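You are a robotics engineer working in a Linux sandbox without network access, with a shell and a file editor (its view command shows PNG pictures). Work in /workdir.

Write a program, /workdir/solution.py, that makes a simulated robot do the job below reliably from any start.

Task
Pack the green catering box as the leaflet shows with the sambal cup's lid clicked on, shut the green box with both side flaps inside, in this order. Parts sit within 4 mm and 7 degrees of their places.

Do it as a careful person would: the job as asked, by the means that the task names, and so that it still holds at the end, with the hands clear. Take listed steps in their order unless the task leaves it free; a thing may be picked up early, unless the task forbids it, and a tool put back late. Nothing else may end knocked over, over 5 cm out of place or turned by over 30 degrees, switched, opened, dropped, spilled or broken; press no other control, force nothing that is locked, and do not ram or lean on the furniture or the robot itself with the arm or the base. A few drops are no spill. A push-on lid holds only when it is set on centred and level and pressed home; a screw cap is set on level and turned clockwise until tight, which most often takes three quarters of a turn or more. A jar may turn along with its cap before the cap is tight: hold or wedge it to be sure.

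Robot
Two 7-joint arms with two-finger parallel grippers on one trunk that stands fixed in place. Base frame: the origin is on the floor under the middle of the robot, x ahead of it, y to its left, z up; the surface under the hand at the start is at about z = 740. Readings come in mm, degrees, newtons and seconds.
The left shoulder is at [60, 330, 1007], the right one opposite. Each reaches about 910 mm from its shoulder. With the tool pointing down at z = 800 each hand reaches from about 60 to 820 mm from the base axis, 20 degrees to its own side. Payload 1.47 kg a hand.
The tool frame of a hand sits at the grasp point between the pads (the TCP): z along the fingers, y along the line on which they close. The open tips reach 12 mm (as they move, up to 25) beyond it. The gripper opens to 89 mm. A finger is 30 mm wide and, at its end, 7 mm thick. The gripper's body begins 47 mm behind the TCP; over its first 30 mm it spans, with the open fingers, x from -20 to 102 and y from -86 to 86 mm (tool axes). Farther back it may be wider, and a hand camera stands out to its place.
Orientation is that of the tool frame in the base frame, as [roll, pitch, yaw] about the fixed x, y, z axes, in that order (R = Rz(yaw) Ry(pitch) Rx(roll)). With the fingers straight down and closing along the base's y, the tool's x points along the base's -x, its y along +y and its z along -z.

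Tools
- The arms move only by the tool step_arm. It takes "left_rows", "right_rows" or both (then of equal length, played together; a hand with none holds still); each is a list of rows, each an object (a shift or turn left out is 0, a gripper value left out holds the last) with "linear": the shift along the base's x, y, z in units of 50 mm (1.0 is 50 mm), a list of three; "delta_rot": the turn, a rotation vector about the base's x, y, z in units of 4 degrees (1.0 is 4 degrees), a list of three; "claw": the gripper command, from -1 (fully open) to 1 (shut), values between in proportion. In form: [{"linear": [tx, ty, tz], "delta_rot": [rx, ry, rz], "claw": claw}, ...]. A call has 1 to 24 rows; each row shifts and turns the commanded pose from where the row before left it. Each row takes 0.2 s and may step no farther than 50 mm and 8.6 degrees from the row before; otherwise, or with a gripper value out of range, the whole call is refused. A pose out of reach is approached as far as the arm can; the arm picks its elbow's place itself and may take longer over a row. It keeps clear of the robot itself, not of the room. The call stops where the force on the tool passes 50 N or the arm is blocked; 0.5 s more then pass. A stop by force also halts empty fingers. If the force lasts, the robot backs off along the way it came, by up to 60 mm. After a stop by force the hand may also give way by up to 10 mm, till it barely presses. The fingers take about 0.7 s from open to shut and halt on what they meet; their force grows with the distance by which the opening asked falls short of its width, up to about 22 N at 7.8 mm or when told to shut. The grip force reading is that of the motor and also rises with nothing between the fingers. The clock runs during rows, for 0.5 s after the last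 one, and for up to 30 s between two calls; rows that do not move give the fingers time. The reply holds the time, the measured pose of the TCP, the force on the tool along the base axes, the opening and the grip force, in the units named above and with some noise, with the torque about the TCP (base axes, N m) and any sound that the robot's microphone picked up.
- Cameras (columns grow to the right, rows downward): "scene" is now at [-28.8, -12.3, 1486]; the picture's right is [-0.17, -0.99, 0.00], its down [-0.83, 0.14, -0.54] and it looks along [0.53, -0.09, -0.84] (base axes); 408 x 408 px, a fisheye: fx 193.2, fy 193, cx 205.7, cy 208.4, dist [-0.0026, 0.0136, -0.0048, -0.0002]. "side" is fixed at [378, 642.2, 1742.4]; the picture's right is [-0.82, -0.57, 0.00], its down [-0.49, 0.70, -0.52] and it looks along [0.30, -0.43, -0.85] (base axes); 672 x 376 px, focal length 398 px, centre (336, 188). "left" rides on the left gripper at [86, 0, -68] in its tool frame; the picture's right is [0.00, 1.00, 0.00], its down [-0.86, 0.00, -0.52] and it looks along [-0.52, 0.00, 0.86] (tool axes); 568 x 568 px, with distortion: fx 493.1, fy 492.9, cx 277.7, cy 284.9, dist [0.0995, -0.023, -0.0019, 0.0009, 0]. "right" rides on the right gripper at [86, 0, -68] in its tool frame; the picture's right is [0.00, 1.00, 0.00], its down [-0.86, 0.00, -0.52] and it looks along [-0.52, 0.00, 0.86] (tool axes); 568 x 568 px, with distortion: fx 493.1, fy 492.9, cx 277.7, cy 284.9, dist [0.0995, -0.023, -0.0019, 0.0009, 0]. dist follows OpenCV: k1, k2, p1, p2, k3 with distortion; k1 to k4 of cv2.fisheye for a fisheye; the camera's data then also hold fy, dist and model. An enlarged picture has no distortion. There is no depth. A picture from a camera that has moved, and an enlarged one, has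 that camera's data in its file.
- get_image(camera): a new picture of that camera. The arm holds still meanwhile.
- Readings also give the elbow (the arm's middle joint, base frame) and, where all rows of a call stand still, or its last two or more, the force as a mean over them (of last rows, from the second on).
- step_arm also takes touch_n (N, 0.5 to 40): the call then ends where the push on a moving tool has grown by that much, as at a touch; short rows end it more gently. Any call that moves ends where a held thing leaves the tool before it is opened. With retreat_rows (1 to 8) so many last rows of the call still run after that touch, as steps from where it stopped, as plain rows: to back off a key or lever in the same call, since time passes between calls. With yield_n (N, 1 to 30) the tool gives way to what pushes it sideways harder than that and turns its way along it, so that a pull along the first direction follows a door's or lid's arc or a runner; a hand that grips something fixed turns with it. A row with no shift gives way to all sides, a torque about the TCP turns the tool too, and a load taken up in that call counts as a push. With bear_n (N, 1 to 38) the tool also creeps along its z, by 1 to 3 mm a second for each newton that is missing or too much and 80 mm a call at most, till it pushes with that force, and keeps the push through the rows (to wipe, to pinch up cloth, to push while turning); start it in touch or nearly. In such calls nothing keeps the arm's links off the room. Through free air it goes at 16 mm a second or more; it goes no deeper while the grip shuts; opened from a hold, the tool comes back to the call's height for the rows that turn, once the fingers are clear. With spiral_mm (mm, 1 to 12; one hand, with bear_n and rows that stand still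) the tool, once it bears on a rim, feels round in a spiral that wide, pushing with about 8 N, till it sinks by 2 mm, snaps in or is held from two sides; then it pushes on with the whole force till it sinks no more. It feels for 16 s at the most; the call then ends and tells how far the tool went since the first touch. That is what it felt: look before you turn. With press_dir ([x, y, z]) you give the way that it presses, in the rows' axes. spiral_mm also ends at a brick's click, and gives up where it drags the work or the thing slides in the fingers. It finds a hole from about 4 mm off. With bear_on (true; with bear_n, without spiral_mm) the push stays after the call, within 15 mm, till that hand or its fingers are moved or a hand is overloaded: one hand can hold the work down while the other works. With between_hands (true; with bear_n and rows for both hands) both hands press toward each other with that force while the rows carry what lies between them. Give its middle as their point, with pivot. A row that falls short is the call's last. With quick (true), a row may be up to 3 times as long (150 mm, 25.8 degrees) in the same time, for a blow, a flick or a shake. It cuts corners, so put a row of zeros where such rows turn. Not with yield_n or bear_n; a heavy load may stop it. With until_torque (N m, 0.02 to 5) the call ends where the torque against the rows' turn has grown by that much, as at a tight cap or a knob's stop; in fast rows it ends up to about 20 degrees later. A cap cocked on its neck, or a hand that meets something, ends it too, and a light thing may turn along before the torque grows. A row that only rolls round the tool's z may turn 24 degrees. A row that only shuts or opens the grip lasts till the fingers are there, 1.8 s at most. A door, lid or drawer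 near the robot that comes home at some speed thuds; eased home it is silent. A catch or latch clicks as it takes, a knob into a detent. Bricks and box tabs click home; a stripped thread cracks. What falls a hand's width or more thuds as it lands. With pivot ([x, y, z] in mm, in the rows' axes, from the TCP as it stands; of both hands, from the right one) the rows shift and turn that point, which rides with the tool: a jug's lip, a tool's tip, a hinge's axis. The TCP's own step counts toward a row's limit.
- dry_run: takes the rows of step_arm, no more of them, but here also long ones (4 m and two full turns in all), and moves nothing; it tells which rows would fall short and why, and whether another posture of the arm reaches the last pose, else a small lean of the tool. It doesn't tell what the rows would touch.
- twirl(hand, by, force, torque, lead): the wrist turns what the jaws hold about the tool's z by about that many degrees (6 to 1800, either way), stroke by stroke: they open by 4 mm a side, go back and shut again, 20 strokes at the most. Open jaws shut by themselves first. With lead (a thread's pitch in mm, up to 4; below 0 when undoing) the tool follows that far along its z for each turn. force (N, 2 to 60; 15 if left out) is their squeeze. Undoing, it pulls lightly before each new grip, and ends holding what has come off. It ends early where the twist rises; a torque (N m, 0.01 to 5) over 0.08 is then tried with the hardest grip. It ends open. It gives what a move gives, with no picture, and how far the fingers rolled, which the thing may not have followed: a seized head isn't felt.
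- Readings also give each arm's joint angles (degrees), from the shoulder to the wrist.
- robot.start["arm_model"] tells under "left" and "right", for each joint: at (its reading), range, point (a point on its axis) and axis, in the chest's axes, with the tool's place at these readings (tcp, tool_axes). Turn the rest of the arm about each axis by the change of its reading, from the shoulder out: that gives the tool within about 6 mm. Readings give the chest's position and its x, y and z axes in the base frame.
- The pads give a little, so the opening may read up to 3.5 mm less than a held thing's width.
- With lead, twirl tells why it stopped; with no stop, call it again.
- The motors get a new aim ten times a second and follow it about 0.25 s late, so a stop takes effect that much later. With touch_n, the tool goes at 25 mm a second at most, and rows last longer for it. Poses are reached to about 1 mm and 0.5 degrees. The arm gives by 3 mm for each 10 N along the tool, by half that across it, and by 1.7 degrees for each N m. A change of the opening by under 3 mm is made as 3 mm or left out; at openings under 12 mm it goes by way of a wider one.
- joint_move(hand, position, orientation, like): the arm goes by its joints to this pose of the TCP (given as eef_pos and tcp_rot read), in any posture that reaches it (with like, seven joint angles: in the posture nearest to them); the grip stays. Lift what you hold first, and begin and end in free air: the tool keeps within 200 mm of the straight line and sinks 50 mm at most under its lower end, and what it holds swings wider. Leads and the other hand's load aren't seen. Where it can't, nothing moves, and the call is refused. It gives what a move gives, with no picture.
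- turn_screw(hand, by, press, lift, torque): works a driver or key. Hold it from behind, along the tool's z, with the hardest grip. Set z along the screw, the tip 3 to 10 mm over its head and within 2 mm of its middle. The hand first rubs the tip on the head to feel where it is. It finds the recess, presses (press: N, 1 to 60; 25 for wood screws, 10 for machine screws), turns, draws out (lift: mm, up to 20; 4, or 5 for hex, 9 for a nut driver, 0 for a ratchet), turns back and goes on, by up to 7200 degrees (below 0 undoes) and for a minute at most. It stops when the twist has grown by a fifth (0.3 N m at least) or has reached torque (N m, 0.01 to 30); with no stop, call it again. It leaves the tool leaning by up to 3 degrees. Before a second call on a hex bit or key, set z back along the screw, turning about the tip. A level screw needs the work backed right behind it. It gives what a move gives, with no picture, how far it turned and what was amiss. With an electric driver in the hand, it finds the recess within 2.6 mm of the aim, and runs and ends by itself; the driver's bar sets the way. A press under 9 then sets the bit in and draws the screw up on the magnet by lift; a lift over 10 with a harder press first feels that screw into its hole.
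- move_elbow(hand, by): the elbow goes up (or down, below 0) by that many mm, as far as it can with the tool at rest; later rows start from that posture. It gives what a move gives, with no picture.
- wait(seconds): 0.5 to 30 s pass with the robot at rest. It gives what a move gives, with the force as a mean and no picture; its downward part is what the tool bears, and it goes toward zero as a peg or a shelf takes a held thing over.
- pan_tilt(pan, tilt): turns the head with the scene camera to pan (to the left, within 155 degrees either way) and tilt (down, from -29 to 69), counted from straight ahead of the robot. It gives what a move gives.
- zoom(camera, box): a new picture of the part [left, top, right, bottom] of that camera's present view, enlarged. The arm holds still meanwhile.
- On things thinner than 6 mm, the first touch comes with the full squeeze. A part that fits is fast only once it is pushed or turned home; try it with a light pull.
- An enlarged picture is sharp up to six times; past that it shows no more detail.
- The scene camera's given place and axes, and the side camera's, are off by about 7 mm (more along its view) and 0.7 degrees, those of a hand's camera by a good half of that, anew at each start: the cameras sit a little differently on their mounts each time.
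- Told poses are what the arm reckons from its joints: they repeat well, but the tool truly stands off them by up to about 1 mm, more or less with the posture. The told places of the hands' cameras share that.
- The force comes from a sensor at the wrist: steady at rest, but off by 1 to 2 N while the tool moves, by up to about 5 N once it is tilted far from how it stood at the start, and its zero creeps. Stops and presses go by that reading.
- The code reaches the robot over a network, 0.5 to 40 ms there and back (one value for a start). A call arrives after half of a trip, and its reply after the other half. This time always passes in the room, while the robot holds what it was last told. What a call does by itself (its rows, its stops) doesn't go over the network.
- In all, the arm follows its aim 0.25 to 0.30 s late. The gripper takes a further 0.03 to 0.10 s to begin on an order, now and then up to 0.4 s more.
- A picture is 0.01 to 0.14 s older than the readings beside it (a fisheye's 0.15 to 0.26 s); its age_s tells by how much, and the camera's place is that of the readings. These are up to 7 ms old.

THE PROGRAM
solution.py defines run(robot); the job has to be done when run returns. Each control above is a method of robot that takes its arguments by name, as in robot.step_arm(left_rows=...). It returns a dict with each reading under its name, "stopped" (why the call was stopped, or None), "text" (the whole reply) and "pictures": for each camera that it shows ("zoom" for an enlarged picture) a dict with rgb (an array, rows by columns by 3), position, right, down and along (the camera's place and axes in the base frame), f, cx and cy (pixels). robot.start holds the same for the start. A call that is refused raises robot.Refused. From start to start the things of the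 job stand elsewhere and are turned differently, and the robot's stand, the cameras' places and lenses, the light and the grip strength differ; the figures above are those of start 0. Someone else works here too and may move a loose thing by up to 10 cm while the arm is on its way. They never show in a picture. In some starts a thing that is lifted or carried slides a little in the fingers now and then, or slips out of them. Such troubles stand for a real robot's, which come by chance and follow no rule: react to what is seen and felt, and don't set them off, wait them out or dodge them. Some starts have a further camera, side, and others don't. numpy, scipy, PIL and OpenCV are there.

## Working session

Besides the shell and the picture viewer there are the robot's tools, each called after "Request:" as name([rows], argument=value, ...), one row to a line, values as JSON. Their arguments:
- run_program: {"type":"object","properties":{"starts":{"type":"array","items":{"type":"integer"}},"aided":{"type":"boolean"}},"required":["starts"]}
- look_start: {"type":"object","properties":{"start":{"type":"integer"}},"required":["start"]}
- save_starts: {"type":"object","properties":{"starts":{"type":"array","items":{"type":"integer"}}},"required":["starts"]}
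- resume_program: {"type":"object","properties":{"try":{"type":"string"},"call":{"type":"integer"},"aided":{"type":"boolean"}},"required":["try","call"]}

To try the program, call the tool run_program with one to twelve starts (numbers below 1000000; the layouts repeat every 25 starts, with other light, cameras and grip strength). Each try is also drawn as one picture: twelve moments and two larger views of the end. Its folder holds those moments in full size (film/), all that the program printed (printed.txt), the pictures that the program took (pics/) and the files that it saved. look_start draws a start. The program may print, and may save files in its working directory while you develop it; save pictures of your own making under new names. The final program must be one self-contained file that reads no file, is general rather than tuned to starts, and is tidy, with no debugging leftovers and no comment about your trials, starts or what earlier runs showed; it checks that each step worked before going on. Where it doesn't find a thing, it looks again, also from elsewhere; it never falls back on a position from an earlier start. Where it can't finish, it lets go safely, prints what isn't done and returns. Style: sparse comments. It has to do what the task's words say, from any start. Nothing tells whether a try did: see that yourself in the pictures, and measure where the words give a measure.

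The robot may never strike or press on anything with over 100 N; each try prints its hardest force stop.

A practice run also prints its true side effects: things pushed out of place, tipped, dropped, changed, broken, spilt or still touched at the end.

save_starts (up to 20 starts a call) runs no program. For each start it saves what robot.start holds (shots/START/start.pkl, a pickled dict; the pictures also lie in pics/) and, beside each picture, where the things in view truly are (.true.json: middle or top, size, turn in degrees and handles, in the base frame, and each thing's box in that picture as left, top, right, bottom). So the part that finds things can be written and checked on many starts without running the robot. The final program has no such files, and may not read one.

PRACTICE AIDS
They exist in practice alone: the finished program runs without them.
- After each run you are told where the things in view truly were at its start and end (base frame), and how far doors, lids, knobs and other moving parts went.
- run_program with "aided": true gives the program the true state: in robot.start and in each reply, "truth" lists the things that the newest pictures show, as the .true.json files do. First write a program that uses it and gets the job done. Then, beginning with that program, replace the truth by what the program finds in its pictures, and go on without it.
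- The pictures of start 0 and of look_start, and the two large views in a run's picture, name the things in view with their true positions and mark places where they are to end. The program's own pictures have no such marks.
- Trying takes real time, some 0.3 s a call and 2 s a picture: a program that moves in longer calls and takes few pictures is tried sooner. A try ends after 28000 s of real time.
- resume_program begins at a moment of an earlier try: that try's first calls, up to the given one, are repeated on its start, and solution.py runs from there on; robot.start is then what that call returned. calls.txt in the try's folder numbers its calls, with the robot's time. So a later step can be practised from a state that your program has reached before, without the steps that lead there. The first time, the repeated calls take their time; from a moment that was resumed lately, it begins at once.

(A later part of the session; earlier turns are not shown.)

Request:
run_program(starts=[2,5,7,9,10,11,12,13,14,15,16,19], aided=true)

```text
start 2: the program ran to its end; ended at 999 s after 738 calls; force stops 0; side effects: none; picture: runs/036_start2/film.png
truly, at the start (base frame, mm): green catering box middle [413.0, 93.0, 769.0], turned 41.0 degrees; divided liner middle [543.0, 384.0, 753.0], turned -62.0 degrees; paper rice parcel middle [736.0, 353.0, 764.0], turned -91.0 degrees; baby cucumber middle [648.0, -221.0, 756.0], turned -17.0 degrees; fried drumstick middle [735.0, 243.0, 760.0], turned -83.0 degrees; sambal cup middle [537.0, -82.0, 755.0], turned 150.0 degrees; fried tofu middle [640.0, -285.0, 758.0], turned -102.0 degrees; fried tempeh middle [633.0, -348.0, 760.0], turned -93.0 degrees; sambal cup lid middle [636.0, 93.0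, 745.0], turned -65.0 degrees; lid side flap middle [451.0, 237.0, 856.0], turned to -0.0 degrees (shut 101.0, open 0.0); box lid middle [357.0, 158.0, 865.0], turned to -8.1 degrees (shut 97.0, open 0.0); lid side flap middle [265.0, 77.0, 856.0], turned to -0.0 degrees (shut 101.0, open 0.0); shallow steel dish middle [735.0, 288.0, 746.0], turned -91.0 degrees
truly, at the end (base frame, mm): green catering box middle [403.0, -3.0, 769.0], turned -106.0 degrees; divided liner middle [403.0, -3.0, 754.0], turned -106.0 degrees; paper rice parcel middle [435.0, 46.0, 763.0], turned 72.0 degrees; baby cucumber middle [378.0, 61.0, 756.0], turned 73.0 degrees; fried drumstick middle [427.0, -42.0, 755.0], turned -110.0 degrees; sambal cup middle [380.0, 5.0, 758.0], turned -111.0 degrees; fried tofu middle [368.0, -38.0, 758.0], turned -105.0 degrees; fried tempeh middle [358.0, -66.0, 759.0], turned 75.0 degrees; sambal cup lid middle [380.0, 5.0, 772.0], turned -165.0 degrees; lid side flap middle [384.0, -101.0, 775.0], turned to 96.9 degrees (shut 101.0, open 0.0)
truly, parts that move: lid side flap turns from 101 (shut) to 0 (open) degrees: -0 at the start, -0 to -0 on the way, -0 at the end; box lid turns from 97 (shut) to 0 (open) degrees: -8.1 at the start, -10.7 to 98 on the way, 98 at the end; lid side flap turns from 101 (shut) to 0 (open) degrees: -0 at the start, -0 to -0 on the way, -0 at the end; lid side flap turns from 101 (shut) to 0 (open) degrees: -0 at the start, -0 to 96.9 on the way, 96.9 at the end; lid side flap turns from 101 (shut) to 0 (open) degrees: -0 at the start, -0 to -0 on the way, -0 at the end; lid side flap turns from 101 (shut) to 0 (open) degrees: -0 at the start, -0 to -0 on the way, -0 at the end; lid side flap turns from 101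 (shut) to 0 (open) degrees: -0 at the start, -0 to -0 on the way, -0 at the end; lid side flap turns from 101 (shut) to 0 (open) degrees: -0 at the start, -0 to -0 on the way, -0 at the end
Trying again: the drumstick slipped out of the fingers
Trying again: the drumstick slipped out of the fingers
Trying again: the cup slipped out of the fingers
Trying again: the liner is not in its place
Trying again: the liner was not found
t=999 cpu=98 line[ 0.   0.  -0.5]0 drum[-0.   0.3 -5.5]-4 rice[-0.1 -0.4 -1.5]-2 cup[-1.8  0.2 -1.5] cap[-1.8  0.2 -0.5] tofu[ 0.9  1.  -1. ]1 temp[ 0.2 -0.9 -1.5]1 cucu[ 1.  -0.9 -1. ]-1

start 5: the program ran to its end; ended at 892 s after 678 calls; force stops 0; side effects: none; picture: runs/036_start5/film.png
truly, at the start (base frame, mm): green catering box middle [720.0, 20.0, 769.0], turned 70.0 degrees; divided liner middle [444.0, 131.0, 753.0], turned -143.0 degrees; paper rice parcel middle [728.0, 373.0, 764.0], turned -89.0 degrees; baby cucumber middle [706.0, -190.0, 756.0], turned -10.0 degrees; fried drumstick middle [731.0, 263.0, 760.0], turned -81.0 degrees; sambal cup middle [645.0, -469.0, 755.0], turned -64.0 degrees; fried tofu middle [706.0, -255.0, 758.0], turned -95.0 degrees; fried tempeh middle [706.0, -318.0, 760.0], turned -86.0 degrees; sambal cup lid middle [470.0, -226.0, 745.0], turned -62.0 degrees; lid side flap middle [599.0, -67.0, 856.0], turned to -0.0 degrees (shut 101.0, open 0.0); box lid middle [639.0, 49.0, 865.0], turned to -8.1 degrees (shut 97.0, open 0.0); lid side flap middle [683.0, 164.0, 856.0], turned to -0.0 degrees (shut 101.0, open 0.0); shallow steel dish middle [706.0, -255.0, 746.0], turned -90.0 degrees
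truly, at the end (base frame, mm): green catering box middle [470.0, 0.0, 769.0], turned -89.0 degrees; divided liner middle [470.0, 0.0, 754.0], turned -89.0 degrees; paper rice parcel middle [486.0, 56.0, 763.0], turned 90.0 degrees; baby cucumber middle [428.0, 55.0, 756.0], turned 91.0 degrees; fried drumstick middle [504.0, -32.0, 760.0], turned -90.0 degrees; sambal cup middle [445.0, -1.0, 758.0], turned 56.0 degrees; fried tofu middle [445.0, -43.0, 758.0], turned -87.0 degrees; fried tempeh middle [445.0, -73.0, 759.0], turned -89.0 degrees; lid side flap middle [476.0, 99.0, 775.0], turned to 96.9 degrees (shut 101.0, open 0.0)
truly, parts that move: lid side flap turns from 101 (shut) to 0 (open) degrees: -0 at the start, -0 to -0 on the way, -0 at the end; box lid turns from 97 (shut) to 0 (open) degrees: -8.1 at the start, -10.5 to 98 on the way, 98 at the end; lid side flap turns from 101 (shut) to 0 (open) degrees: -0 at the start, -0 to -0 on the way, -0 at the end; lid side flap turns from 101 (shut) to 0 (open) degrees: -0 at the start, -0 to -0 on the way, -0 at the end; lid side flap turns from 101 (shut) to 0 (open) degrees: -0 at the start, -0 to -0 on the way, -0 at the end; lid side flap turns from 101 (shut) to 0 (open) degrees: -0 at the start, -0 to -0 on the way, -0 at the end; lid side flap turns from 101 (shut) to 0 (open) degrees: -0 at the start, -0 to -0 on the way, -0 at the end; lid side flap turns from 101 (shut) to 0 (open) degrees: -0 at the start, -0 to -0 on the way, -0 at the end
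Trying again: the liner is not in its place
Trying again: the liner was not found
t=892 cpu=73 line[ 0.   0.  -0.5]0 drum[ 1.7 -0.1 -0.5]-1 rice[ 0.1 -0.7 -1.5]-1 cup[ 0.2 -0.5 -1.5] cap[ 0.2 -0.5 -0.5] tofu[ 0.2 -0.7 -1. ]2 temp[-0.2 -1.3 -1.5]0 cucu[-0.1 -0.2 -1. ]0

start 7: the program ran to its end; ended at 303 s after 186 calls; force stops 0; side effects: none; picture: runs/036_start7/film.png
truly, at the start (base frame, mm): green catering box middle [572.0, 22.0, 769.0], turned -91.0 degrees; divided liner middle [423.0, 340.0, 753.0], turned -163.0 degrees; paper rice parcel middle [718.0, 375.0, 764.0], turned -89.0 degrees; baby cucumber middle [787.0, -109.0, 756.0], turned -25.0 degrees; fried drumstick middle [719.0, 265.0, 760.0], turned -81.0 degrees; sambal cup middle [488.0, -226.0, 755.0], turned -159.0 degrees; fried tofu middle [771.0, -172.0, 758.0], turned -110.0 degrees; fried tempeh middle [754.0, -233.0, 760.0], turned -101.0 degrees; sambal cup lid middle [581.0, -344.0, 745.0], turned 122.0 degrees; lid side flap middle [654.0, -103.0, 856.0], turned to -0.0 degrees (shut 101.0, open 0.0); lid side flap middle [658.0, 143.0, 856.0], turned to -0.0 degrees (shut 101.0, open 0.0); box lid middle [658.0, 20.0, 865.0], turned to -8.1 degrees (shut 97.0, open 0.0); shallow steel dish middle [771.0, -172.0, 746.0], turned -105.0 degrees; shallow steel dish middle [719.0, 310.0, 746.0], turned -89.0 degrees
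truly, at the end (base frame, mm): green catering box middle [435.0, -1.0, 769.0], turned -90.0 degrees; divided liner middle [435.0, -2.0, 754.0], turned -91.0 degrees; paper rice parcel middle [448.0, 147.0, 760.0], turned 91.0 degrees; baby cucumber middle [787.0, -109.0, 756.0], turned -25.0 degrees; fried drumstick middle [469.0, -33.0, 760.0], turned -90.0 degrees; sambal cup middle [488.0, -226.0, 755.0], turned -159.0 degrees; fried tofu middle [771.0, -172.0, 758.0], turned -110.0 degrees; fried tempeh middle [754.0, -233.0, 760.0], turned -101.0 degrees; sambal cup lid middle [581.0, -344.0, 745.0], turned 122.0 degrees; box lid middle [523.0, -2.0, 864.0], turned to -10.2 degrees (shut 97.0, open 0.0); lid side flap middle [522.0, 121.0, 856.0], turned to -0.0 degrees (shut 101.0, open 0.0); lid side flap middle [520.0, -125.0, 856.0], turned to -0.0 degrees (shut 101.0, open 0.0)
truly, parts that move: lid side flap turns from 101 (shut) to 0 (open) degrees: -0 at the start, -0 to -0 on the way, -0 at the end; lid side flap turns from 101 (shut) to 0 (open) degrees: -0 at the start, -0 to -0 on the way, -0 at the end; box lid turns from 97 (shut) to 0 (open) degrees: -8.1 at the start, -10.2 to -8.1 on the way, -10.2 at the end; lid side flap turns from 101 (shut) to 0 (open) degrees: -0 at the start, -0 to -0 on the way, -0 at the end; lid side flap turns from 101 (shut) to 0 (open) degrees: -0 at the start, -0 to -0 on the way, -0 at the end; lid side flap turns from 101 (shut) to 0 (open) degrees: -0 at the start, -0 to -0 on the way, -0 at the end; lid side flap turns from 101 (shut) to 0 (open) degrees: -0 at the start, -0 to -0 on the way, -0 at the end; lid side flap turns from 101 (shut) to 0 (open) degrees: -0 at the start, -0 to -0 on the way, -0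 at the end
Trying again: the rice slipped out of the fingers
Trying again: the rice is out of reach
Trying again: the rice is out of reach
Trying again: the rice is out of reach
Trying again: the rice is out of reach
Not done: the rice is out of reach
t=303 cpu=62 line[ 1.   0.  -0.5]-1 drum[ 1.1  0.5 -0.5]0 rice[-92.2  -4.7  -4.5]1 cup[224.6  77.5  -4.5] cap[342.6 170.5 -27.5] tofu[128.6 361.   -1. ]-20 temp[159.2 344.   -0.5]-11 cucu[163.6 392.8  -1. ]65

start 9: the program ran to its end; ended at 787 s after 568 calls; force stops 0; side effects: none; picture: runs/036_start9/film.png
truly, at the start (base frame, mm): green catering box middle [513.0, -25.0, 769.0], turned 26.0 degrees; divided liner middle [457.0, 224.0, 753.0], turned -152.0 degrees; paper rice parcel middle [727.0, 370.0, 764.0], turned -88.0 degrees; baby cucumber middle [654.0, -207.0, 756.0], turned -13.0 degrees; fried drumstick middle [731.0, 260.0, 760.0], turned -80.0 degrees; sambal cup middle [769.0, -41.0, 755.0], turned 76.0 degrees; fried tofu middle [651.0, -272.0, 758.0], turned -98.0 degrees; fried tempeh middle [648.0, -335.0, 760.0], turned -89.0 degrees; sambal cup lid middle [471.0, -265.0, 745.0], turned 83.0 degrees; box lid middle [475.0, 53.0, 865.0], turned to -8.1 degrees (shut 97.0, open 0.0); lid side flap middle [366.0, -2.0, 856.0], turned to -0.0 degrees (shut 101.0, open 0.0); lid side flap middle [587.0, 104.0, 856.0], turned to -0.0 degrees (shut 101.0, open 0.0)
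truly, at the end (base frame, mm): green catering box middle [434.0, -34.0, 769.0], turned -90.0 degrees; divided liner middle [433.0, -34.0, 754.0], turned -90.0 degrees; paper rice parcel middle [451.0, 21.0, 763.0], turned 89.0 degrees; baby cucumber middle [654.0, -207.0, 756.0], turned -13.0 degrees; fried drumstick middle [468.0, -65.0, 760.0], turned -87.0 degrees; sambal cup middle [408.0, -35.0, 758.0], turned 174.0 degrees; fried tofu middle [411.0, -165.0, 754.0], turned -93.0 degrees; fried tempeh middle [648.0, -335.0, 760.0], turned -89.0 degrees; sambal cup lid middle [408.0, -35.0, 772.0], turned 173.0 degrees; box lid middle [522.0, -34.0, 864.0], turned to -9.7 degrees (shut 97.0, open 0.0); lid side flap middle [520.0, -157.0, 856.0], turned to -0.0 degrees (shut 101.0, open 0.0); lid side flap middle [519.0, 89.0, 856.0], turned to -0.0 degrees (shut 101.0, open 0.0); shallow steel dish middle [651.0, -272.0, 746.0], turned -93.0 degrees
truly, parts that move: box lid turns from 97 (shut) to 0 (open) degrees: -8.1 at the start, -9.7 to -8.1 on the way, -9.7 at the end; lid side flap turns from 101 (shut) to 0 (open) degrees: -0 at the start, -0 to -0 on the way, -0 at the end; lid side flap turns from 101 (shut) to 0 (open) degrees: -0 at the start, -0 to -0 on the way, -0 at the end; lid side flap turns from 101 (shut) to 0 (open) degrees: -0 at the start, -0 to -0 on the way, -0 at the end; lid side flap turns from 101 (shut) to 0 (open) degrees: -0 at the start, -0 to -0 on the way, -0 at the end; lid side flap turns from 101 (shut) to 0 (open) degrees: -0 at the start, -0 to -0 on the way, -0 at the end; lid side flap turns from 101 (shut) to 0 (open) degrees: -0 at the start, -0 to -0 on the way, -0 at the end; lid side flap turns from 101 (shut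) to 0 (open) degrees: -0 at the start, -0 to -0 on the way, -0 at the end
Trying again: the liner slipped out of the fingers
Trying again: the tofu slipped out of the fingers
Trying again: the tofu is out of reach
Trying again: the tofu is out of reach
Trying again: the tofu is out of reach
Trying again: the tofu is out of reach
Not done: the tofu is out of reach
t=787 cpu=120 line[ 0.  -1.  -0.5]0 drum[ 0.1  0.5 -0.5]3 rice[ 0.8 -0.7 -1.5]-1 cup[ 0.6 -1.5 -1.5] cap[ 0.6 -1.5 -0.5] tofu[88.6  2.  -5. ]-3 temp[228.2 239.   -0.5]1 cucu[228.6 260.8  -1. ]77

start 10: the program ran to its end; ended at 829 s after 642 calls; force stops 0; side effects: none; picture: runs/036_start10/film.png
truly, at the start (base frame, mm): green catering box middle [661.0, -78.0, 769.0], turned 95.0 degrees; divided liner middle [422.0, -104.0, 753.0], turned 33.0 degrees; paper rice parcel middle [618.0, 313.0, 764.0], turned -62.0 degrees; baby cucumber middle [694.0, -317.0, 756.0], turned 9.0 degrees; fried drumstick middle [669.0, 216.0, 760.0], turned -54.0 degrees; sambal cup middle [500.0, -404.0, 755.0], turned -94.0 degrees; fried tofu middle [715.0, -379.0, 758.0], turned -76.0 degrees; fried tempeh middle [735.0, -438.0, 760.0], turned -67.0 degrees; sambal cup lid middle [522.0, -243.0, 745.0], turned -11.0 degrees; lid side flap middle [567.0, 37.0, 856.0], turned to -0.0 degrees (shut 101.0, open 0.0); box lid middle [575.0, -85.0, 865.0], turned to -8.1 degrees (shut 97.0, open 0.0); shallow steel dish middle [648.0, 256.0, 746.0], turned -62.0 degrees
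truly, at the end (base frame, mm): green catering box middle [402.0, 143.0, 769.0], turned -76.0 degrees; divided liner middle [403.0, 143.0, 754.0], turned -77.0 degrees; paper rice parcel middle [406.0, 202.0, 763.0], turned 105.0 degrees; baby cucumber middle [349.0, 187.0, 756.0], turned 106.0 degrees; fried drumstick middle [443.0, 121.0, 760.0], turned -73.0 degrees; sambal cup middle [378.0, 137.0, 758.0], turned 81.0 degrees; fried tofu middle [387.0, 97.0, 758.0], turned -75.0 degrees; fried tempeh middle [394.0, 67.0, 759.0], turned -75.0 degrees; sambal cup lid middle [378.0, 137.0, 772.0], turned 94.0 degrees; lid side flap middle [387.0, 241.0, 775.0], turned to 96.9 degrees (shut 101.0, open 0.0); box lid middle [401.0, 143.0, 795.0], turned to 98.0 degrees (shut 97.0, open 0.0)
truly, parts that move: lid side flap turns from 101 (shut) to 0 (open) degrees: -0 at the start, -0 to 96.9 on the way, 96.9 at the end; box lid turns from 97 (shut) to 0 (open) degrees: -8.1 at the start, -10.1 to 98 on the way, 98 at the end; lid side flap turns from 101 (shut) to 0 (open) degrees: -0 at the start, -0 to -0 on the way, -0 at the end; lid side flap turns from 101 (shut) to 0 (open) degrees: -0 at the start, -0 to -0 on the way, -0 at the end; lid side flap turns from 101 (shut) to 0 (open) degrees: -0 at the start, -0 to -0 on the way, -0 at the end; lid side flap turns from 101 (shut) to 0 (open) degrees: -0 at the start, -0 to -0 on the way, -0 at the end; lid side flap turns from 101 (shut) to 0 (open) degrees: -0 at the start, -0 to -0 on the way, -0 at the end; lid side flap turns from 101 (shut) to 0 (open) degrees: -0 at the start, -0 to -0 on the way, -0 at the end
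Trying again: stopped in row 4 (left hand): the force on the tool changed by as much as was asked; the commanded pose now lies on the row's line, as far along as the tool got
Trying again: the liner is not where it was
t=829 cpu=53 line[ 0.2  1.  -0.5]-1 drum[ 0.4  1.  -0.5]3 rice[-0.5  0.5 -1.5]1 cup[-0.4 -0.2 -1.5] cap[-0.4 -0.2 -0.5] tofu[-1.4 -0.7 -1. ]1 temp[-1.  -1.1 -1.5]1 cucu[ 0.1  0.  -1. ]2

start 11: the program ran to its end; ended at 647 s after 462 calls; force stops 0; side effects: none; picture: runs/036_start11/film.png
truly, at the start (base frame, mm): green catering box middle [560.0, 6.0, 769.0], turned -16.0 degrees; divided liner middle [484.0, 232.0, 753.0], turned -105.0 degrees; paper rice parcel middle [735.0, 320.0, 764.0], turned -81.0 degrees; baby cucumber middle [769.0, -221.0, 756.0], turned -5.0 degrees; fried drumstick middle [752.0, 212.0, 760.0], turned -73.0 degrees; sambal cup middle [452.0, -209.0, 755.0], turned 15.0 degrees; fried tofu middle [775.0, -285.0, 758.0], turned -90.0 degrees; fried tempeh middle [780.0, -348.0, 760.0], turned -81.0 degrees; sambal cup lid middle [774.0, -18.0, 745.0], turned -177.0 degrees; lid side flap middle [465.0, 122.0, 856.0], turned to -0.0 degrees (shut 101.0, open 0.0); box lid middle [584.0, 89.0, 865.0], turned to -8.1 degrees (shut 97.0, open 0.0); lid side flap middle [701.0, 53.0, 856.0], turned to -0.0 degrees (shut 101.0, open 0.0)
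truly, at the end (base frame, mm): green catering box middle [498.0, -35.0, 769.0], turned -89.0 degrees; divided liner middle [498.0, -36.0, 754.0], turned -90.0 degrees; paper rice parcel middle [515.0, 19.0, 763.0], turned 93.0 degrees; baby cucumber middle [769.0, -221.0, 756.0], turned -5.0 degrees; fried drumstick middle [532.0, -66.0, 760.0], turned -89.0 degrees; sambal cup middle [779.0, -14.0, 755.0], turned 153.0 degrees; fried tofu middle [775.0, -285.0, 758.0], turned -90.0 degrees; fried tempeh middle [780.0, -348.0, 760.0], turned -81.0 degrees; sambal cup lid middle [779.0, -14.0, 769.0], turned -153.0 degrees; lid side flap middle [584.0, 88.0, 855.0], turned to -0.0 degrees (shut 101.0, open 0.0); box lid middle [588.0, -34.0, 863.0], turned to -11.2 degrees (shut 97.0, open 0.0); lid side flap middle [587.0, -157.0, 855.0], turned to -0.0 degrees (shut 101.0, open 0.0); shallow steel dish middle [745.0, 256.0, 746.0], turned -81.0 degrees
truly, parts that move: lid side flap turns from 101 (shut) to 0 (open) degrees: -0 at the start, -0 to -0 on the way, -0 at the end; box lid turns from 97 (shut) to 0 (open) degrees: -8.1 at the start, -11.2 to -8.1 on the way, -11.2 at the end; lid side flap turns from 101 (shut) to 0 (open) degrees: -0 at the start, -0 to -0 on the way, -0 at the end; lid side flap turns from 101 (shut) to 0 (open) degrees: -0 at the start, -0 to -0 on the way, -0 at the end; lid side flap turns from 101 (shut) to 0 (open) degrees: -0 at the start, -0 to -0 on the way, -0 at the end; lid side flap turns from 101 (shut) to 0 (open) degrees: -0 at the start, -0 to -0 on the way, -0 at the end; lid side flap turns from 101 (shut) to 0 (open) degrees: -0 at the start, -0 to -0 on the way, -0 at the end; lid side flap turns from 101 (shut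) to 0 (open) degrees: -0 at the start, -0 to -0 on the way, -0 at the end
Trying again: the liner is not in its place
Trying again: the cap does not click
Trying again: the cup was not found
Trying again: the cup was not found
Trying again: the cup was not found
Trying again: the cup was not found
Not done: the cup was not found
t=647 cpu=59 line[ 1.  -0.  -0.5]-1 drum[ 0.7 -0.  -0.5]0 rice[ 2.1  0.2 -1.5]2 cup[-16.5 305.8  -4.5] cap[-16.5 305.8  -3.5] tofu[212.4 297.6  -1. ]-1 temp[245.1 301.5  -0.5]8 cucu[246.3 308.5  -1. ]84

start 12: the program ran to its end; ended at 1036 s after 983 calls; force stops 0; side effects: meal cup lid is still touched; picture: runs/036_start12/film.png
truly, at the start (base frame, mm): green catering box middle [618.0, -30.0, 769.0], turned 84.0 degrees; divided liner middle [477.0, 332.0, 753.0], turned 107.0 degrees; paper rice parcel middle [734.0, 330.0, 764.0], turned -87.0 degrees; baby cucumber middle [770.0, -251.0, 756.0], turned 6.0 degrees; fried drumstick middle [739.0, 221.0, 760.0], turned -79.0 degrees; sambal cup middle [461.0, -220.0, 755.0], turned 50.0 degrees; fried tofu middle [788.0, -314.0, 758.0], turned -79.0 degrees; fried tempeh middle [806.0, -374.0, 760.0], turned -70.0 degrees; sambal cup lid middle [595.0, -367.0, 745.0], turned -163.0 degrees; lid side flap middle [548.0, 101.0, 856.0], turned to -0.0 degrees (shut 101.0, open 0.0); box lid middle [532.0, -21.0, 865.0], turned to -8.1 degrees (shut 97.0, open 0.0); lid side flap middle [521.0, -143.0, 856.0], turned to -0.0 degrees (shut 101.0, open 0.0)
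truly, at the end (base frame, mm): green catering box middle [469.0, 2.0, 769.0], turned -90.0 degrees; divided liner middle [469.0, 2.0, 753.0], turned -91.0 degrees; paper rice parcel middle [488.0, 58.0, 763.0], turned 90.0 degrees; baby cucumber middle [770.0, -251.0, 756.0], turned 6.0 degrees; fried drumstick middle [504.0, -29.0, 760.0], turned -92.0 degrees; sambal cup middle [451.0, 2.0, 758.0], turned -170.0 degrees; fried tofu middle [788.0, -314.0, 758.0], turned -79.0 degrees; fried tempeh middle [806.0, -374.0, 760.0], turned -70.0 degrees; sambal cup lid middle [451.0, 4.0, 778.0], turned 77.0 degrees; box lid middle [562.0, 2.0, 863.0], turned to -13.4 degrees (shut 97.0, open 0.0); lid side flap middle [560.0, 124.0, 854.0], turned to -0.2 degrees (shut 101.0, open 0.0); lid side flap middle [558.0, -121.0, 854.0], turned to -0.2 degrees (shut 101.0, open 0.0); shallow steel dish middle [737.0, 265.0, 746.0], turned -87.0 degrees
truly, parts that move: lid side flap turns from 101 (shut) to 0 (open) degrees: -0 at the start, -0 to -0 on the way, -0 at the end; box lid turns from 97 (shut) to 0 (open) degrees: -8.1 at the start, -13.4 to -8.1 on the way, -13.4 at the end; lid side flap turns from 101 (shut) to 0 (open) degrees: -0 at the start, -0 to -0 on the way, -0 at the end; lid side flap turns from 101 (shut) to 0 (open) degrees: -0 at the start, -0 to -0 on the way, -0 at the end; lid side flap turns from 101 (shut) to 0 (open) degrees: -0 at the start, -0 to -0 on the way, -0 at the end; lid side flap turns from 101 (shut) to 0 (open) degrees: -0 at the start, -0 to -0 on the way, -0 at the end; lid side flap turns from 101 (shut) to 0 (open) degrees: -0 at the start, -0 to -0 on the way, -0 at the end; lid side flap turns from 101 (shut) to 0 (open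) degrees: -0 at the start, -0 to -0 on the way, -0 at the end
Trying again: the cap does not go over the rim
Trying again: the cap does not go over the rim
Trying again: the cap slipped out of the fingers
Trying again: the cap does not go over the rim
Trying again: the cap does not go over the rim
Not done: the cap does not go over the rim
t=1036 cpu=48 line[ 0.   0.  -1.5]-1 drum[ 0.1  1.5 -0.5]-2 rice[-0.2  1.3 -1.5]0 cup[-0.4  6.5 -1.5] cap[-2.4  7.5  5.5] tofu[273.6 344.   -1. ]11 temp[303.2 362.   -0.5]20 cucu[308.6 341.8  -1. ]-84

start 13: the program ran to its end; ended at 260 s after 192 calls; force stops 0; side effects: none; picture: runs/036_start13/film.png
truly, at the start (base frame, mm): green catering box middle [449.0, 11.0, 769.0], turned -10.0 degrees; divided liner middle [460.0, 241.0, 753.0], turned -102.0 degrees; paper rice parcel middle [690.0, 282.0, 764.0], turned -103.0 degrees; baby cucumber middle [608.0, -199.0, 756.0], turned 18.0 degrees; fried drumstick middle [666.0, 175.0, 760.0], turned -95.0 degrees; sambal cup middle [463.0, -155.0, 755.0], turned -16.0 degrees; fried tofu middle [638.0, -257.0, 758.0], turned -67.0 degrees; fried tempeh middle [667.0, -313.0, 760.0], turned -58.0 degrees; sambal cup lid middle [833.0, -93.0, 745.0], turned 7.0 degrees; box lid middle [463.0, 96.0, 865.0], turned to -8.1 degrees (shut 97.0, open 0.0); lid side flap middle [342.0, 115.0, 856.0], turned to -0.0 degrees (shut 101.0, open 0.0); lid side flap middle [584.0, 74.0, 856.0], turned to -0.0 degrees (shut 101.0, open 0.0); shallow steel dish middle [638.0, -257.0, 746.0], turned -62.0 degrees; shallow steel dish middle [676.0, 219.0, 746.0], turned -103.0 degrees
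truly, at the end (base frame, mm): green catering box middle [369.0, -1.0, 769.0], turned -121.0 degrees; divided liner middle [367.0, -1.0, 754.0], turned -121.0 degrees; paper rice parcel middle [479.0, 300.0, 760.0], turned -90.0 degrees; baby cucumber middle [608.0, -199.0, 756.0], turned 18.0 degrees; fried drumstick middle [382.0, -46.0, 760.0], turned -119.0 degrees; sambal cup middle [463.0, -155.0, 755.0], turned -16.0 degrees; fried tofu middle [638.0, -257.0, 758.0], turned -67.0 degrees; fried tempeh middle [667.0, -313.0, 760.0], turned -58.0 degrees; sambal cup lid middle [833.0, -93.0, 745.0], turned 7.0 degrees; lid side flap middle [506.0, 60.0, 856.0], turned to -0.0 degrees (shut 101.0, open 0.0); box lid middle [446.0, -46.0, 864.0], turned to -9.9 degrees (shut 97.0, open 0.0); shallow steel dish middle [676.0, 219.0, 746.0], turned -103.0 degrees; lid side flap middle [381.0, -151.0, 856.0], turned to -0.0 degrees (shut 101.0, open 0.0)
truly, parts that move: box lid turns from 97 (shut) to 0 (open) degrees: -8.1 at the start, -9.9 to -8.1 on the way, -9.9 at the end; lid side flap turns from 101 (shut) to 0 (open) degrees: -0 at the start, -0 to -0 on the way, -0 at the end; lid side flap turns from 101 (shut) to 0 (open) degrees: -0 at the start, -0 to -0 on the way, -0 at the end; lid side flap turns from 101 (shut) to 0 (open) degrees: -0 at the start, -0 to -0 on the way, -0 at the end; lid side flap turns from 101 (shut) to 0 (open) degrees: -0 at the start, -0 to -0 on the way, -0 at the end; lid side flap turns from 101 (shut) to 0 (open) degrees: -0 at the start, -0 to -0 on the way, -0 at the end; lid side flap turns from 101 (shut) to 0 (open) degrees: -0 at the start, -0 to -0 on the way, -0 at the end; lid side flap turns from 101 (shut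) to 0 (open) degrees: -0 at the start, -0 to -0 on the way, -0 at the end
Trying again: the right hand has no free way
Trying again: the right hand has no free way
Trying again: the right hand has no free way
Trying again: the right hand has no free way
Trying again: the right hand has no free way
Not done: the right hand has no free way
t=260 cpu=53 line[ 1.  -1.7 -0.5]0 drum[ 1.   0.8 -0.5]2 rice[-258.9  -78.4   -4.5]31 cup[ 83.2 184.4  -4.5] cap[-160.5  469.6  -27.5] tofu[ 38.5 387.4  -1. ]54 temp[ 41.2 441.1  -0.5]63 cucu[102.2 347.6  -1. ]-41

start 14: the program ran to its end; ended at 332 s after 202 calls; force stops 0; side effects: none; picture: runs/036_start14/film.png
truly, at the start (base frame, mm): green catering box middle [585.0, -90.0, 769.0], turned 122.0 degrees; divided liner middle [439.0, 261.0, 753.0], turned -87.0 degrees; paper rice parcel middle [707.0, 258.0, 764.0], turned -92.0 degrees; baby cucumber middle [870.0, -221.0, 756.0], turned -42.0 degrees; fried drumstick middle [703.0, 148.0, 760.0], turned -84.0 degrees; sambal cup middle [606.0, -360.0, 755.0], turned 69.0 degrees; fried tofu middle [835.0, -276.0, 758.0], turned -127.0 degrees; fried tempeh middle [802.0, -330.0, 760.0], turned -118.0 degrees; sambal cup lid middle [431.0, -312.0, 745.0], turned 150.0 degrees; lid side flap middle [449.0, -30.0, 856.0], turned to -0.0 degrees (shut 101.0, open 0.0); box lid middle [512.0, -136.0, 865.0], turned to -8.1 degrees (shut 97.0, open 0.0); lid side flap middle [578.0, -239.0, 856.0], turned to -0.0 degrees (shut 101.0, open 0.0); shallow steel dish middle [705.0, 193.0, 746.0], turned -92.0 degrees
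truly, at the end (base frame, mm): green catering box middle [434.0, -36.0, 769.0], turned -90.0 degrees; divided liner middle [433.0, -37.0, 754.0], turned -90.0 degrees; paper rice parcel middle [482.0, 110.0, 760.0], turned 166.0 degrees; baby cucumber middle [870.0, -221.0, 756.0], turned -42.0 degrees; fried drumstick middle [469.0, -67.0, 760.0], turned -90.0 degrees; sambal cup middle [606.0, -360.0, 755.0], turned 69.0 degrees; fried tofu middle [835.0, -276.0, 758.0], turned -127.0 degrees; fried tempeh middle [802.0, -330.0, 760.0], turned -118.0 degrees; sambal cup lid middle [431.0, -312.0, 745.0], turned 150.0 degrees; box lid middle [541.0, -35.0, 856.0], turned to -26.2 degrees (shut 97.0, open 0.0); lid side flap middle [536.0, 88.0, 848.0], turned to -0.1 degrees (shut 101.0, open 0.0); lid side flap middle [537.0, -158.0, 848.0], turned to -0.1 degrees (shut 101.0, open 0.0); shallow steel dish middle [705.0, 193.0, 746.0], turned -92.0 degrees
truly, parts that move: lid side flap turns from 101 (shut) to 0 (open) degrees: -0 at the start, -0 to -0 on the way, -0 at the end; box lid turns from 97 (shut) to 0 (open) degrees: -8.1 at the start, -26.3 to -8.1 on the way, -26.2 at the end; lid side flap turns from 101 (shut) to 0 (open) degrees: -0 at the start, -0 to -0 on the way, -0 at the end; lid side flap turns from 101 (shut) to 0 (open) degrees: -0 at the start, -0 to -0 on the way, -0 at the end; lid side flap turns from 101 (shut) to 0 (open) degrees: -0 at the start, -0 to -0 on the way, -0 at the end; lid side flap turns from 101 (shut) to 0 (open) degrees: -0 at the start, -0 to -0 on the way, -0 at the end; lid side flap turns from 101 (shut) to 0 (open) degrees: -0.1 at the start, -0.1 to -0.1 on the way, -0.1 at the end; lid side flap turns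 from 101 (shut) to 0 (open) degrees: -0 at the start, -0 to -0 on the way, -0 at the end
Trying again: the box slipped out of the fingers
Trying again: the rice slipped out of the fingers
Trying again: the rice is out of reach
Trying again: the rice is out of reach
Trying again: the rice is out of reach
Trying again: the rice is out of reach
Not done: the rice is out of reach
t=332 cpu=79 line[ 1.  -1.  -0.5]0 drum[ 0.1  1.5 -0.5]0 rice[-90.2  30.3  -4.5]76 cup[323.6 196.5  -4.5] cap[275.6  21.5 -27.5] tofu[197.6 426.   -1. ]-37 temp[221.2 393.   -0.5]-28 cucu[240.6 476.8  -1. ]48

start 15: the program ran to its end; ended at 756 s after 590 calls; force stops 0; side effects: none; picture: runs/036_start15/film.png
truly, at the start (base frame, mm): green catering box middle [494.0, -38.0, 769.0], turned -119.0 degrees; divided liner middle [518.0, 256.0, 753.0], turned 32.0 degrees; paper rice parcel middle [730.0, 398.0, 764.0], turned -87.0 degrees; baby cucumber middle [820.0, -64.0, 756.0], turned 10.0 degrees; fried drumstick middle [736.0, 288.0, 760.0], turned -79.0 degrees; sambal cup middle [368.0, -259.0, 755.0], turned 60.0 degrees; fried tofu middle [843.0, -125.0, 758.0], turned -75.0 degrees; fried tempeh middle [865.0, -184.0, 760.0], turned -66.0 degrees; sambal cup lid middle [502.0, -385.0, 745.0], turned 175.0 degrees; lid side flap middle [509.0, -186.0, 856.0], turned to -0.0 degrees (shut 101.0, open 0.0); lid side flap middle [627.0, 29.0, 856.0], turned to -0.0 degrees (shut 101.0, open 0.0); box lid middle [570.0, -79.0, 865.0], turned to -8.1 degrees (shut 97.0, open 0.0)
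truly, at the end (base frame, mm): green catering box middle [465.0, -36.0, 769.0], turned -89.0 degrees; divided liner middle [463.0, -34.0, 754.0], turned -89.0 degrees; paper rice parcel middle [479.0, 21.0, 763.0], turned 91.0 degrees; baby cucumber middle [419.0, 21.0, 756.0], turned 91.0 degrees; fried drumstick middle [495.0, -66.0, 760.0], turned -89.0 degrees; sambal cup middle [434.0, -36.0, 758.0], turned 178.0 degrees; fried tofu middle [434.0, -77.0, 758.0], turned 92.0 degrees; fried tempeh middle [435.0, -108.0, 759.0], turned -90.0 degrees; sambal cup lid middle [434.0, -36.0, 772.0], turned -124.0 degrees; lid side flap middle [476.0, -135.0, 775.0], turned to 96.9 degrees (shut 101.0, open 0.0)
truly, parts that move: lid side flap turns from 101 (shut) to 0 (open) degrees: -0 at the start, -0 to -0 on the way, -0 at the end; lid side flap turns from 101 (shut) to 0 (open) degrees: -0 at the start, -0 to -0 on the way, -0 at the end; box lid turns from 97 (shut) to 0 (open) degrees: -8.1 at the start, -10.3 to 98 on the way, 98 at the end; lid side flap turns from 101 (shut) to 0 (open) degrees: -0 at the start, -0 to 96.9 on the way, 96.9 at the end; lid side flap turns from 101 (shut) to 0 (open) degrees: -0 at the start, -0 to -0 on the way, -0 at the end; lid side flap turns from 101 (shut) to 0 (open) degrees: -0 at the start, -0 to -0 on the way, -0 at the end; lid side flap turns from 101 (shut) to 0 (open) degrees: -0 at the start, -0 to -0 on the way, -0 at the end; lid side flap turns from 101 (shut) to 0 (open) degrees: -0 at the start, -0 to -0 on the way, -0 at the end
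t=756 cpu=51 line[-2.  -2.  -0.5]0 drum[-0.4 -4.  -0.5]0 rice[-0.9 -2.7 -1.5]0 cup[-0.9 -6.5 -1.5] cap[-0.9 -6.5 -0.5] tofu[-1.9 -6.7 -1. ]1 temp[-1.3 -6.3 -1.5]-1 cucu[-2.2 -4.2 -1. ]0

start 16: the program ran to its end; ended at 712 s after 557 calls; force stops 0; side effects: none; picture: runs/036_start16/film.png
truly, at the start (base frame, mm): green catering box middle [647.0, 53.0, 769.0], turned 124.0 degrees; divided liner middle [393.0, 182.0, 753.0], turned 58.0 degrees; paper rice parcel middle [710.0, 406.0, 764.0], turned -107.0 degrees; baby cucumber middle [706.0, -140.0, 756.0], turned -10.0 degrees; fried drumstick middle [678.0, 300.0, 760.0], turned -99.0 degrees; sambal cup middle [647.0, -406.0, 755.0], turned 141.0 degrees; fried tofu middle [706.0, -205.0, 758.0], turned -95.0 degrees; fried tempeh middle [706.0, -268.0, 760.0], turned -86.0 degrees; sambal cup lid middle [566.0, -226.0, 745.0], turned -168.0 degrees; lid side flap middle [508.0, 107.0, 856.0], turned to -0.0 degrees (shut 101.0, open 0.0); box lid middle [575.0, 4.0, 865.0], turned to -8.1 degrees (shut 97.0, open 0.0); lid side flap middle [645.0, -96.0, 856.0], turned to -0.0 degrees (shut 101.0, open 0.0); shallow steel dish middle [706.0, -205.0, 746.0], turned -90.0 degrees; shallow steel dish middle [691.0, 344.0, 746.0], turned -107.0 degrees
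truly, at the end (base frame, mm): green catering box middle [401.0, -71.0, 769.0], turned -90.0 degrees; divided liner middle [400.0, -73.0, 754.0], turned -90.0 degrees; paper rice parcel middle [420.0, -16.0, 763.0], turned 89.0 degrees; baby cucumber middle [360.0, -17.0, 756.0], turned 89.0 degrees; fried drumstick middle [435.0, -103.0, 760.0], turned -90.0 degrees; sambal cup middle [377.0, -74.0, 758.0], turned -84.0 degrees; fried tofu middle [376.0, -116.0, 758.0], turned -89.0 degrees; fried tempeh middle [377.0, -146.0, 759.0], turned 90.0 degrees; sambal cup lid middle [377.0, -74.0, 772.0], turned -110.0 degrees; lid side flap middle [488.0, 52.0, 855.0], turned to -0.1 degrees (shut 101.0, open 0.0); box lid middle [492.0, -71.0, 863.0], turned to -11.2 degrees (shut 97.0, open 0.0); lid side flap middle [490.0, -193.0, 855.0], turned to -0.1 degrees (shut 101.0, open 0.0); shallow steel dish middle [706.0, -205.0, 746.0], turned -90.0 degrees; shallow steel dish middle [691.0, 344.0, 746.0], turned -107.0 degrees
truly, parts that move: lid side flap turns from 101 (shut) to 0 (open) degrees: -0 at the start, -0 to -0 on the way, -0 at the end; box lid turns from 97 (shut) to 0 (open) degrees: -8.1 at the start, -11.2 to -8.1 on the way, -11.2 at the end; lid side flap turns from 101 (shut) to 0 (open) degrees: -0 at the start, -0 to -0 on the way, -0 at the end; lid side flap turns from 101 (shut) to 0 (open) degrees: -0 at the start, -0 to -0 on the way, -0 at the end; lid side flap turns from 101 (shut) to 0 (open) degrees: -0 at the start, -0 to -0 on the way, -0 at the end; lid side flap turns from 101 (shut) to 0 (open) degrees: -0 at the start, -0 to -0 on the way, -0 at the end; lid side flap turns from 101 (shut) to 0 (open) degrees: -0 at the start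, -0 to -0 on the way, -0 at the end; lid side flap turns from 101 (shut) to 0 (open) degrees: -0 at the start, -0 to -0 on the way, -0 at the end
Not done: stopped in row 2 (left hand): the force on the tool changed by as much as was asked; the commanded pose now lies on the row's line, as far along as the tool got
t=712 cpu=71 line[ 2.  -1.  -0.5]0 drum[ 1.1  0.5 -0.5]0 rice[ 0.8  1.3 -1.5]-1 cup[ 2.6  0.5 -1.5] cap[ 2.6  0.5 -0.5] tofu[ 2.6  0.  -1. ]1 temp[ 2.2  1.  -1.5]0 cucu[ 1.6 -0.2 -1. ]-1

start 19: the program ran to its end; ended at 876 s after 641 calls; force stops 0; side effects: none; picture: runs/036_start19/film.png
truly, at the start (base frame, mm): green catering box middle [477.0, 37.0, 769.0], turned 48.0 degrees; divided liner middle [442.0, 410.0, 753.0], turned 127.0 degrees; paper rice parcel middle [721.0, 366.0, 764.0], turned -83.0 degrees; baby cucumber middle [780.0, -22.0, 756.0], turned -3.0 degrees; fried drumstick middle [734.0, 257.0, 760.0], turned -75.0 degrees; sambal cup middle [724.0, 127.0, 755.0], turned -161.0 degrees; fried tofu middle [788.0, -86.0, 758.0], turned -88.0 degrees; fried tempeh middle [796.0, -149.0, 760.0], turned -79.0 degrees; sambal cup lid middle [488.0, -196.0, 745.0], turned -22.0 degrees; lid side flap middle [333.0, 2.0, 856.0], turned to -0.0 degrees (shut 101.0, open 0.0); lid side flap middle [497.0, 185.0, 856.0], turned to -0.0 degrees (shut 101.0, open 0.0); box lid middle [413.0, 95.0, 865.0], turned to -8.1 degrees (shut 97.0, open 0.0); shallow steel dish middle [788.0, -86.0, 746.0], turned -83.0 degrees
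truly, at the end (base frame, mm): green catering box middle [495.0, -2.0, 769.0], turned -90.0 degrees; divided liner middle [493.0, -2.0, 754.0], turned -90.0 degrees; paper rice parcel middle [509.0, 53.0, 763.0], turned 92.0 degrees; baby cucumber middle [451.0, 53.0, 756.0], turned 89.0 degrees; fried drumstick middle [526.0, -32.0, 760.0], turned -90.0 degrees; sambal cup middle [467.0, -1.0, 758.0], turned 79.0 degrees; fried tofu middle [466.0, -44.0, 758.0], turned -88.0 degrees; fried tempeh middle [467.0, -74.0, 759.0], turned -89.0 degrees; sambal cup lid middle [467.0, -1.0, 772.0], turned -52.0 degrees
truly, parts that move: lid side flap turns from 101 (shut) to 0 (open) degrees: -0 at the start, -0 to -0 on the way, -0 at the end; lid side flap turns from 101 (shut) to 0 (open) degrees: -0 at the start, -0 to -0 on the way, -0 at the end; box lid turns from 97 (shut) to 0 (open) degrees: -8.1 at the start, -12 to 98 on the way, 98 at the end; lid side flap turns from 101 (shut) to 0 (open) degrees: -0 at the start, -0 to -0 on the way, -0 at the end; lid side flap turns from 101 (shut) to 0 (open) degrees: -0 at the start, -0 to -0 on the way, -0 at the end; lid side flap turns from 101 (shut) to 0 (open) degrees: -0 at the start, -0 to -0 on the way, -0 at the end; lid side flap turns from 101 (shut) to 0 (open) degrees: -0 at the start, -0 to -0 on the way, -0 at the end; lid side flap turns from 101 (shut) to 0 (open) degrees: -0 at the start, -0 to -0 on the way, -0 at the end
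Trying again: the drumstick slipped out of the fingers
Trying again: the drumstick is not where it was
t=876 cpu=46 line[-0.  -2.  -0.5]0 drum[-0.9 -2.5 -0.5]0 rice[ 0.8 -3.7 -1.5]2 cup[-1.4 -3.5 -1.5] cap[-1.4 -3.5 -0.5] tofu[-0.4 -4.  -1. ]2 temp[-0.8 -3.  -1.5]1 cucu[ 0.6 -3.2 -1. ]-1
```

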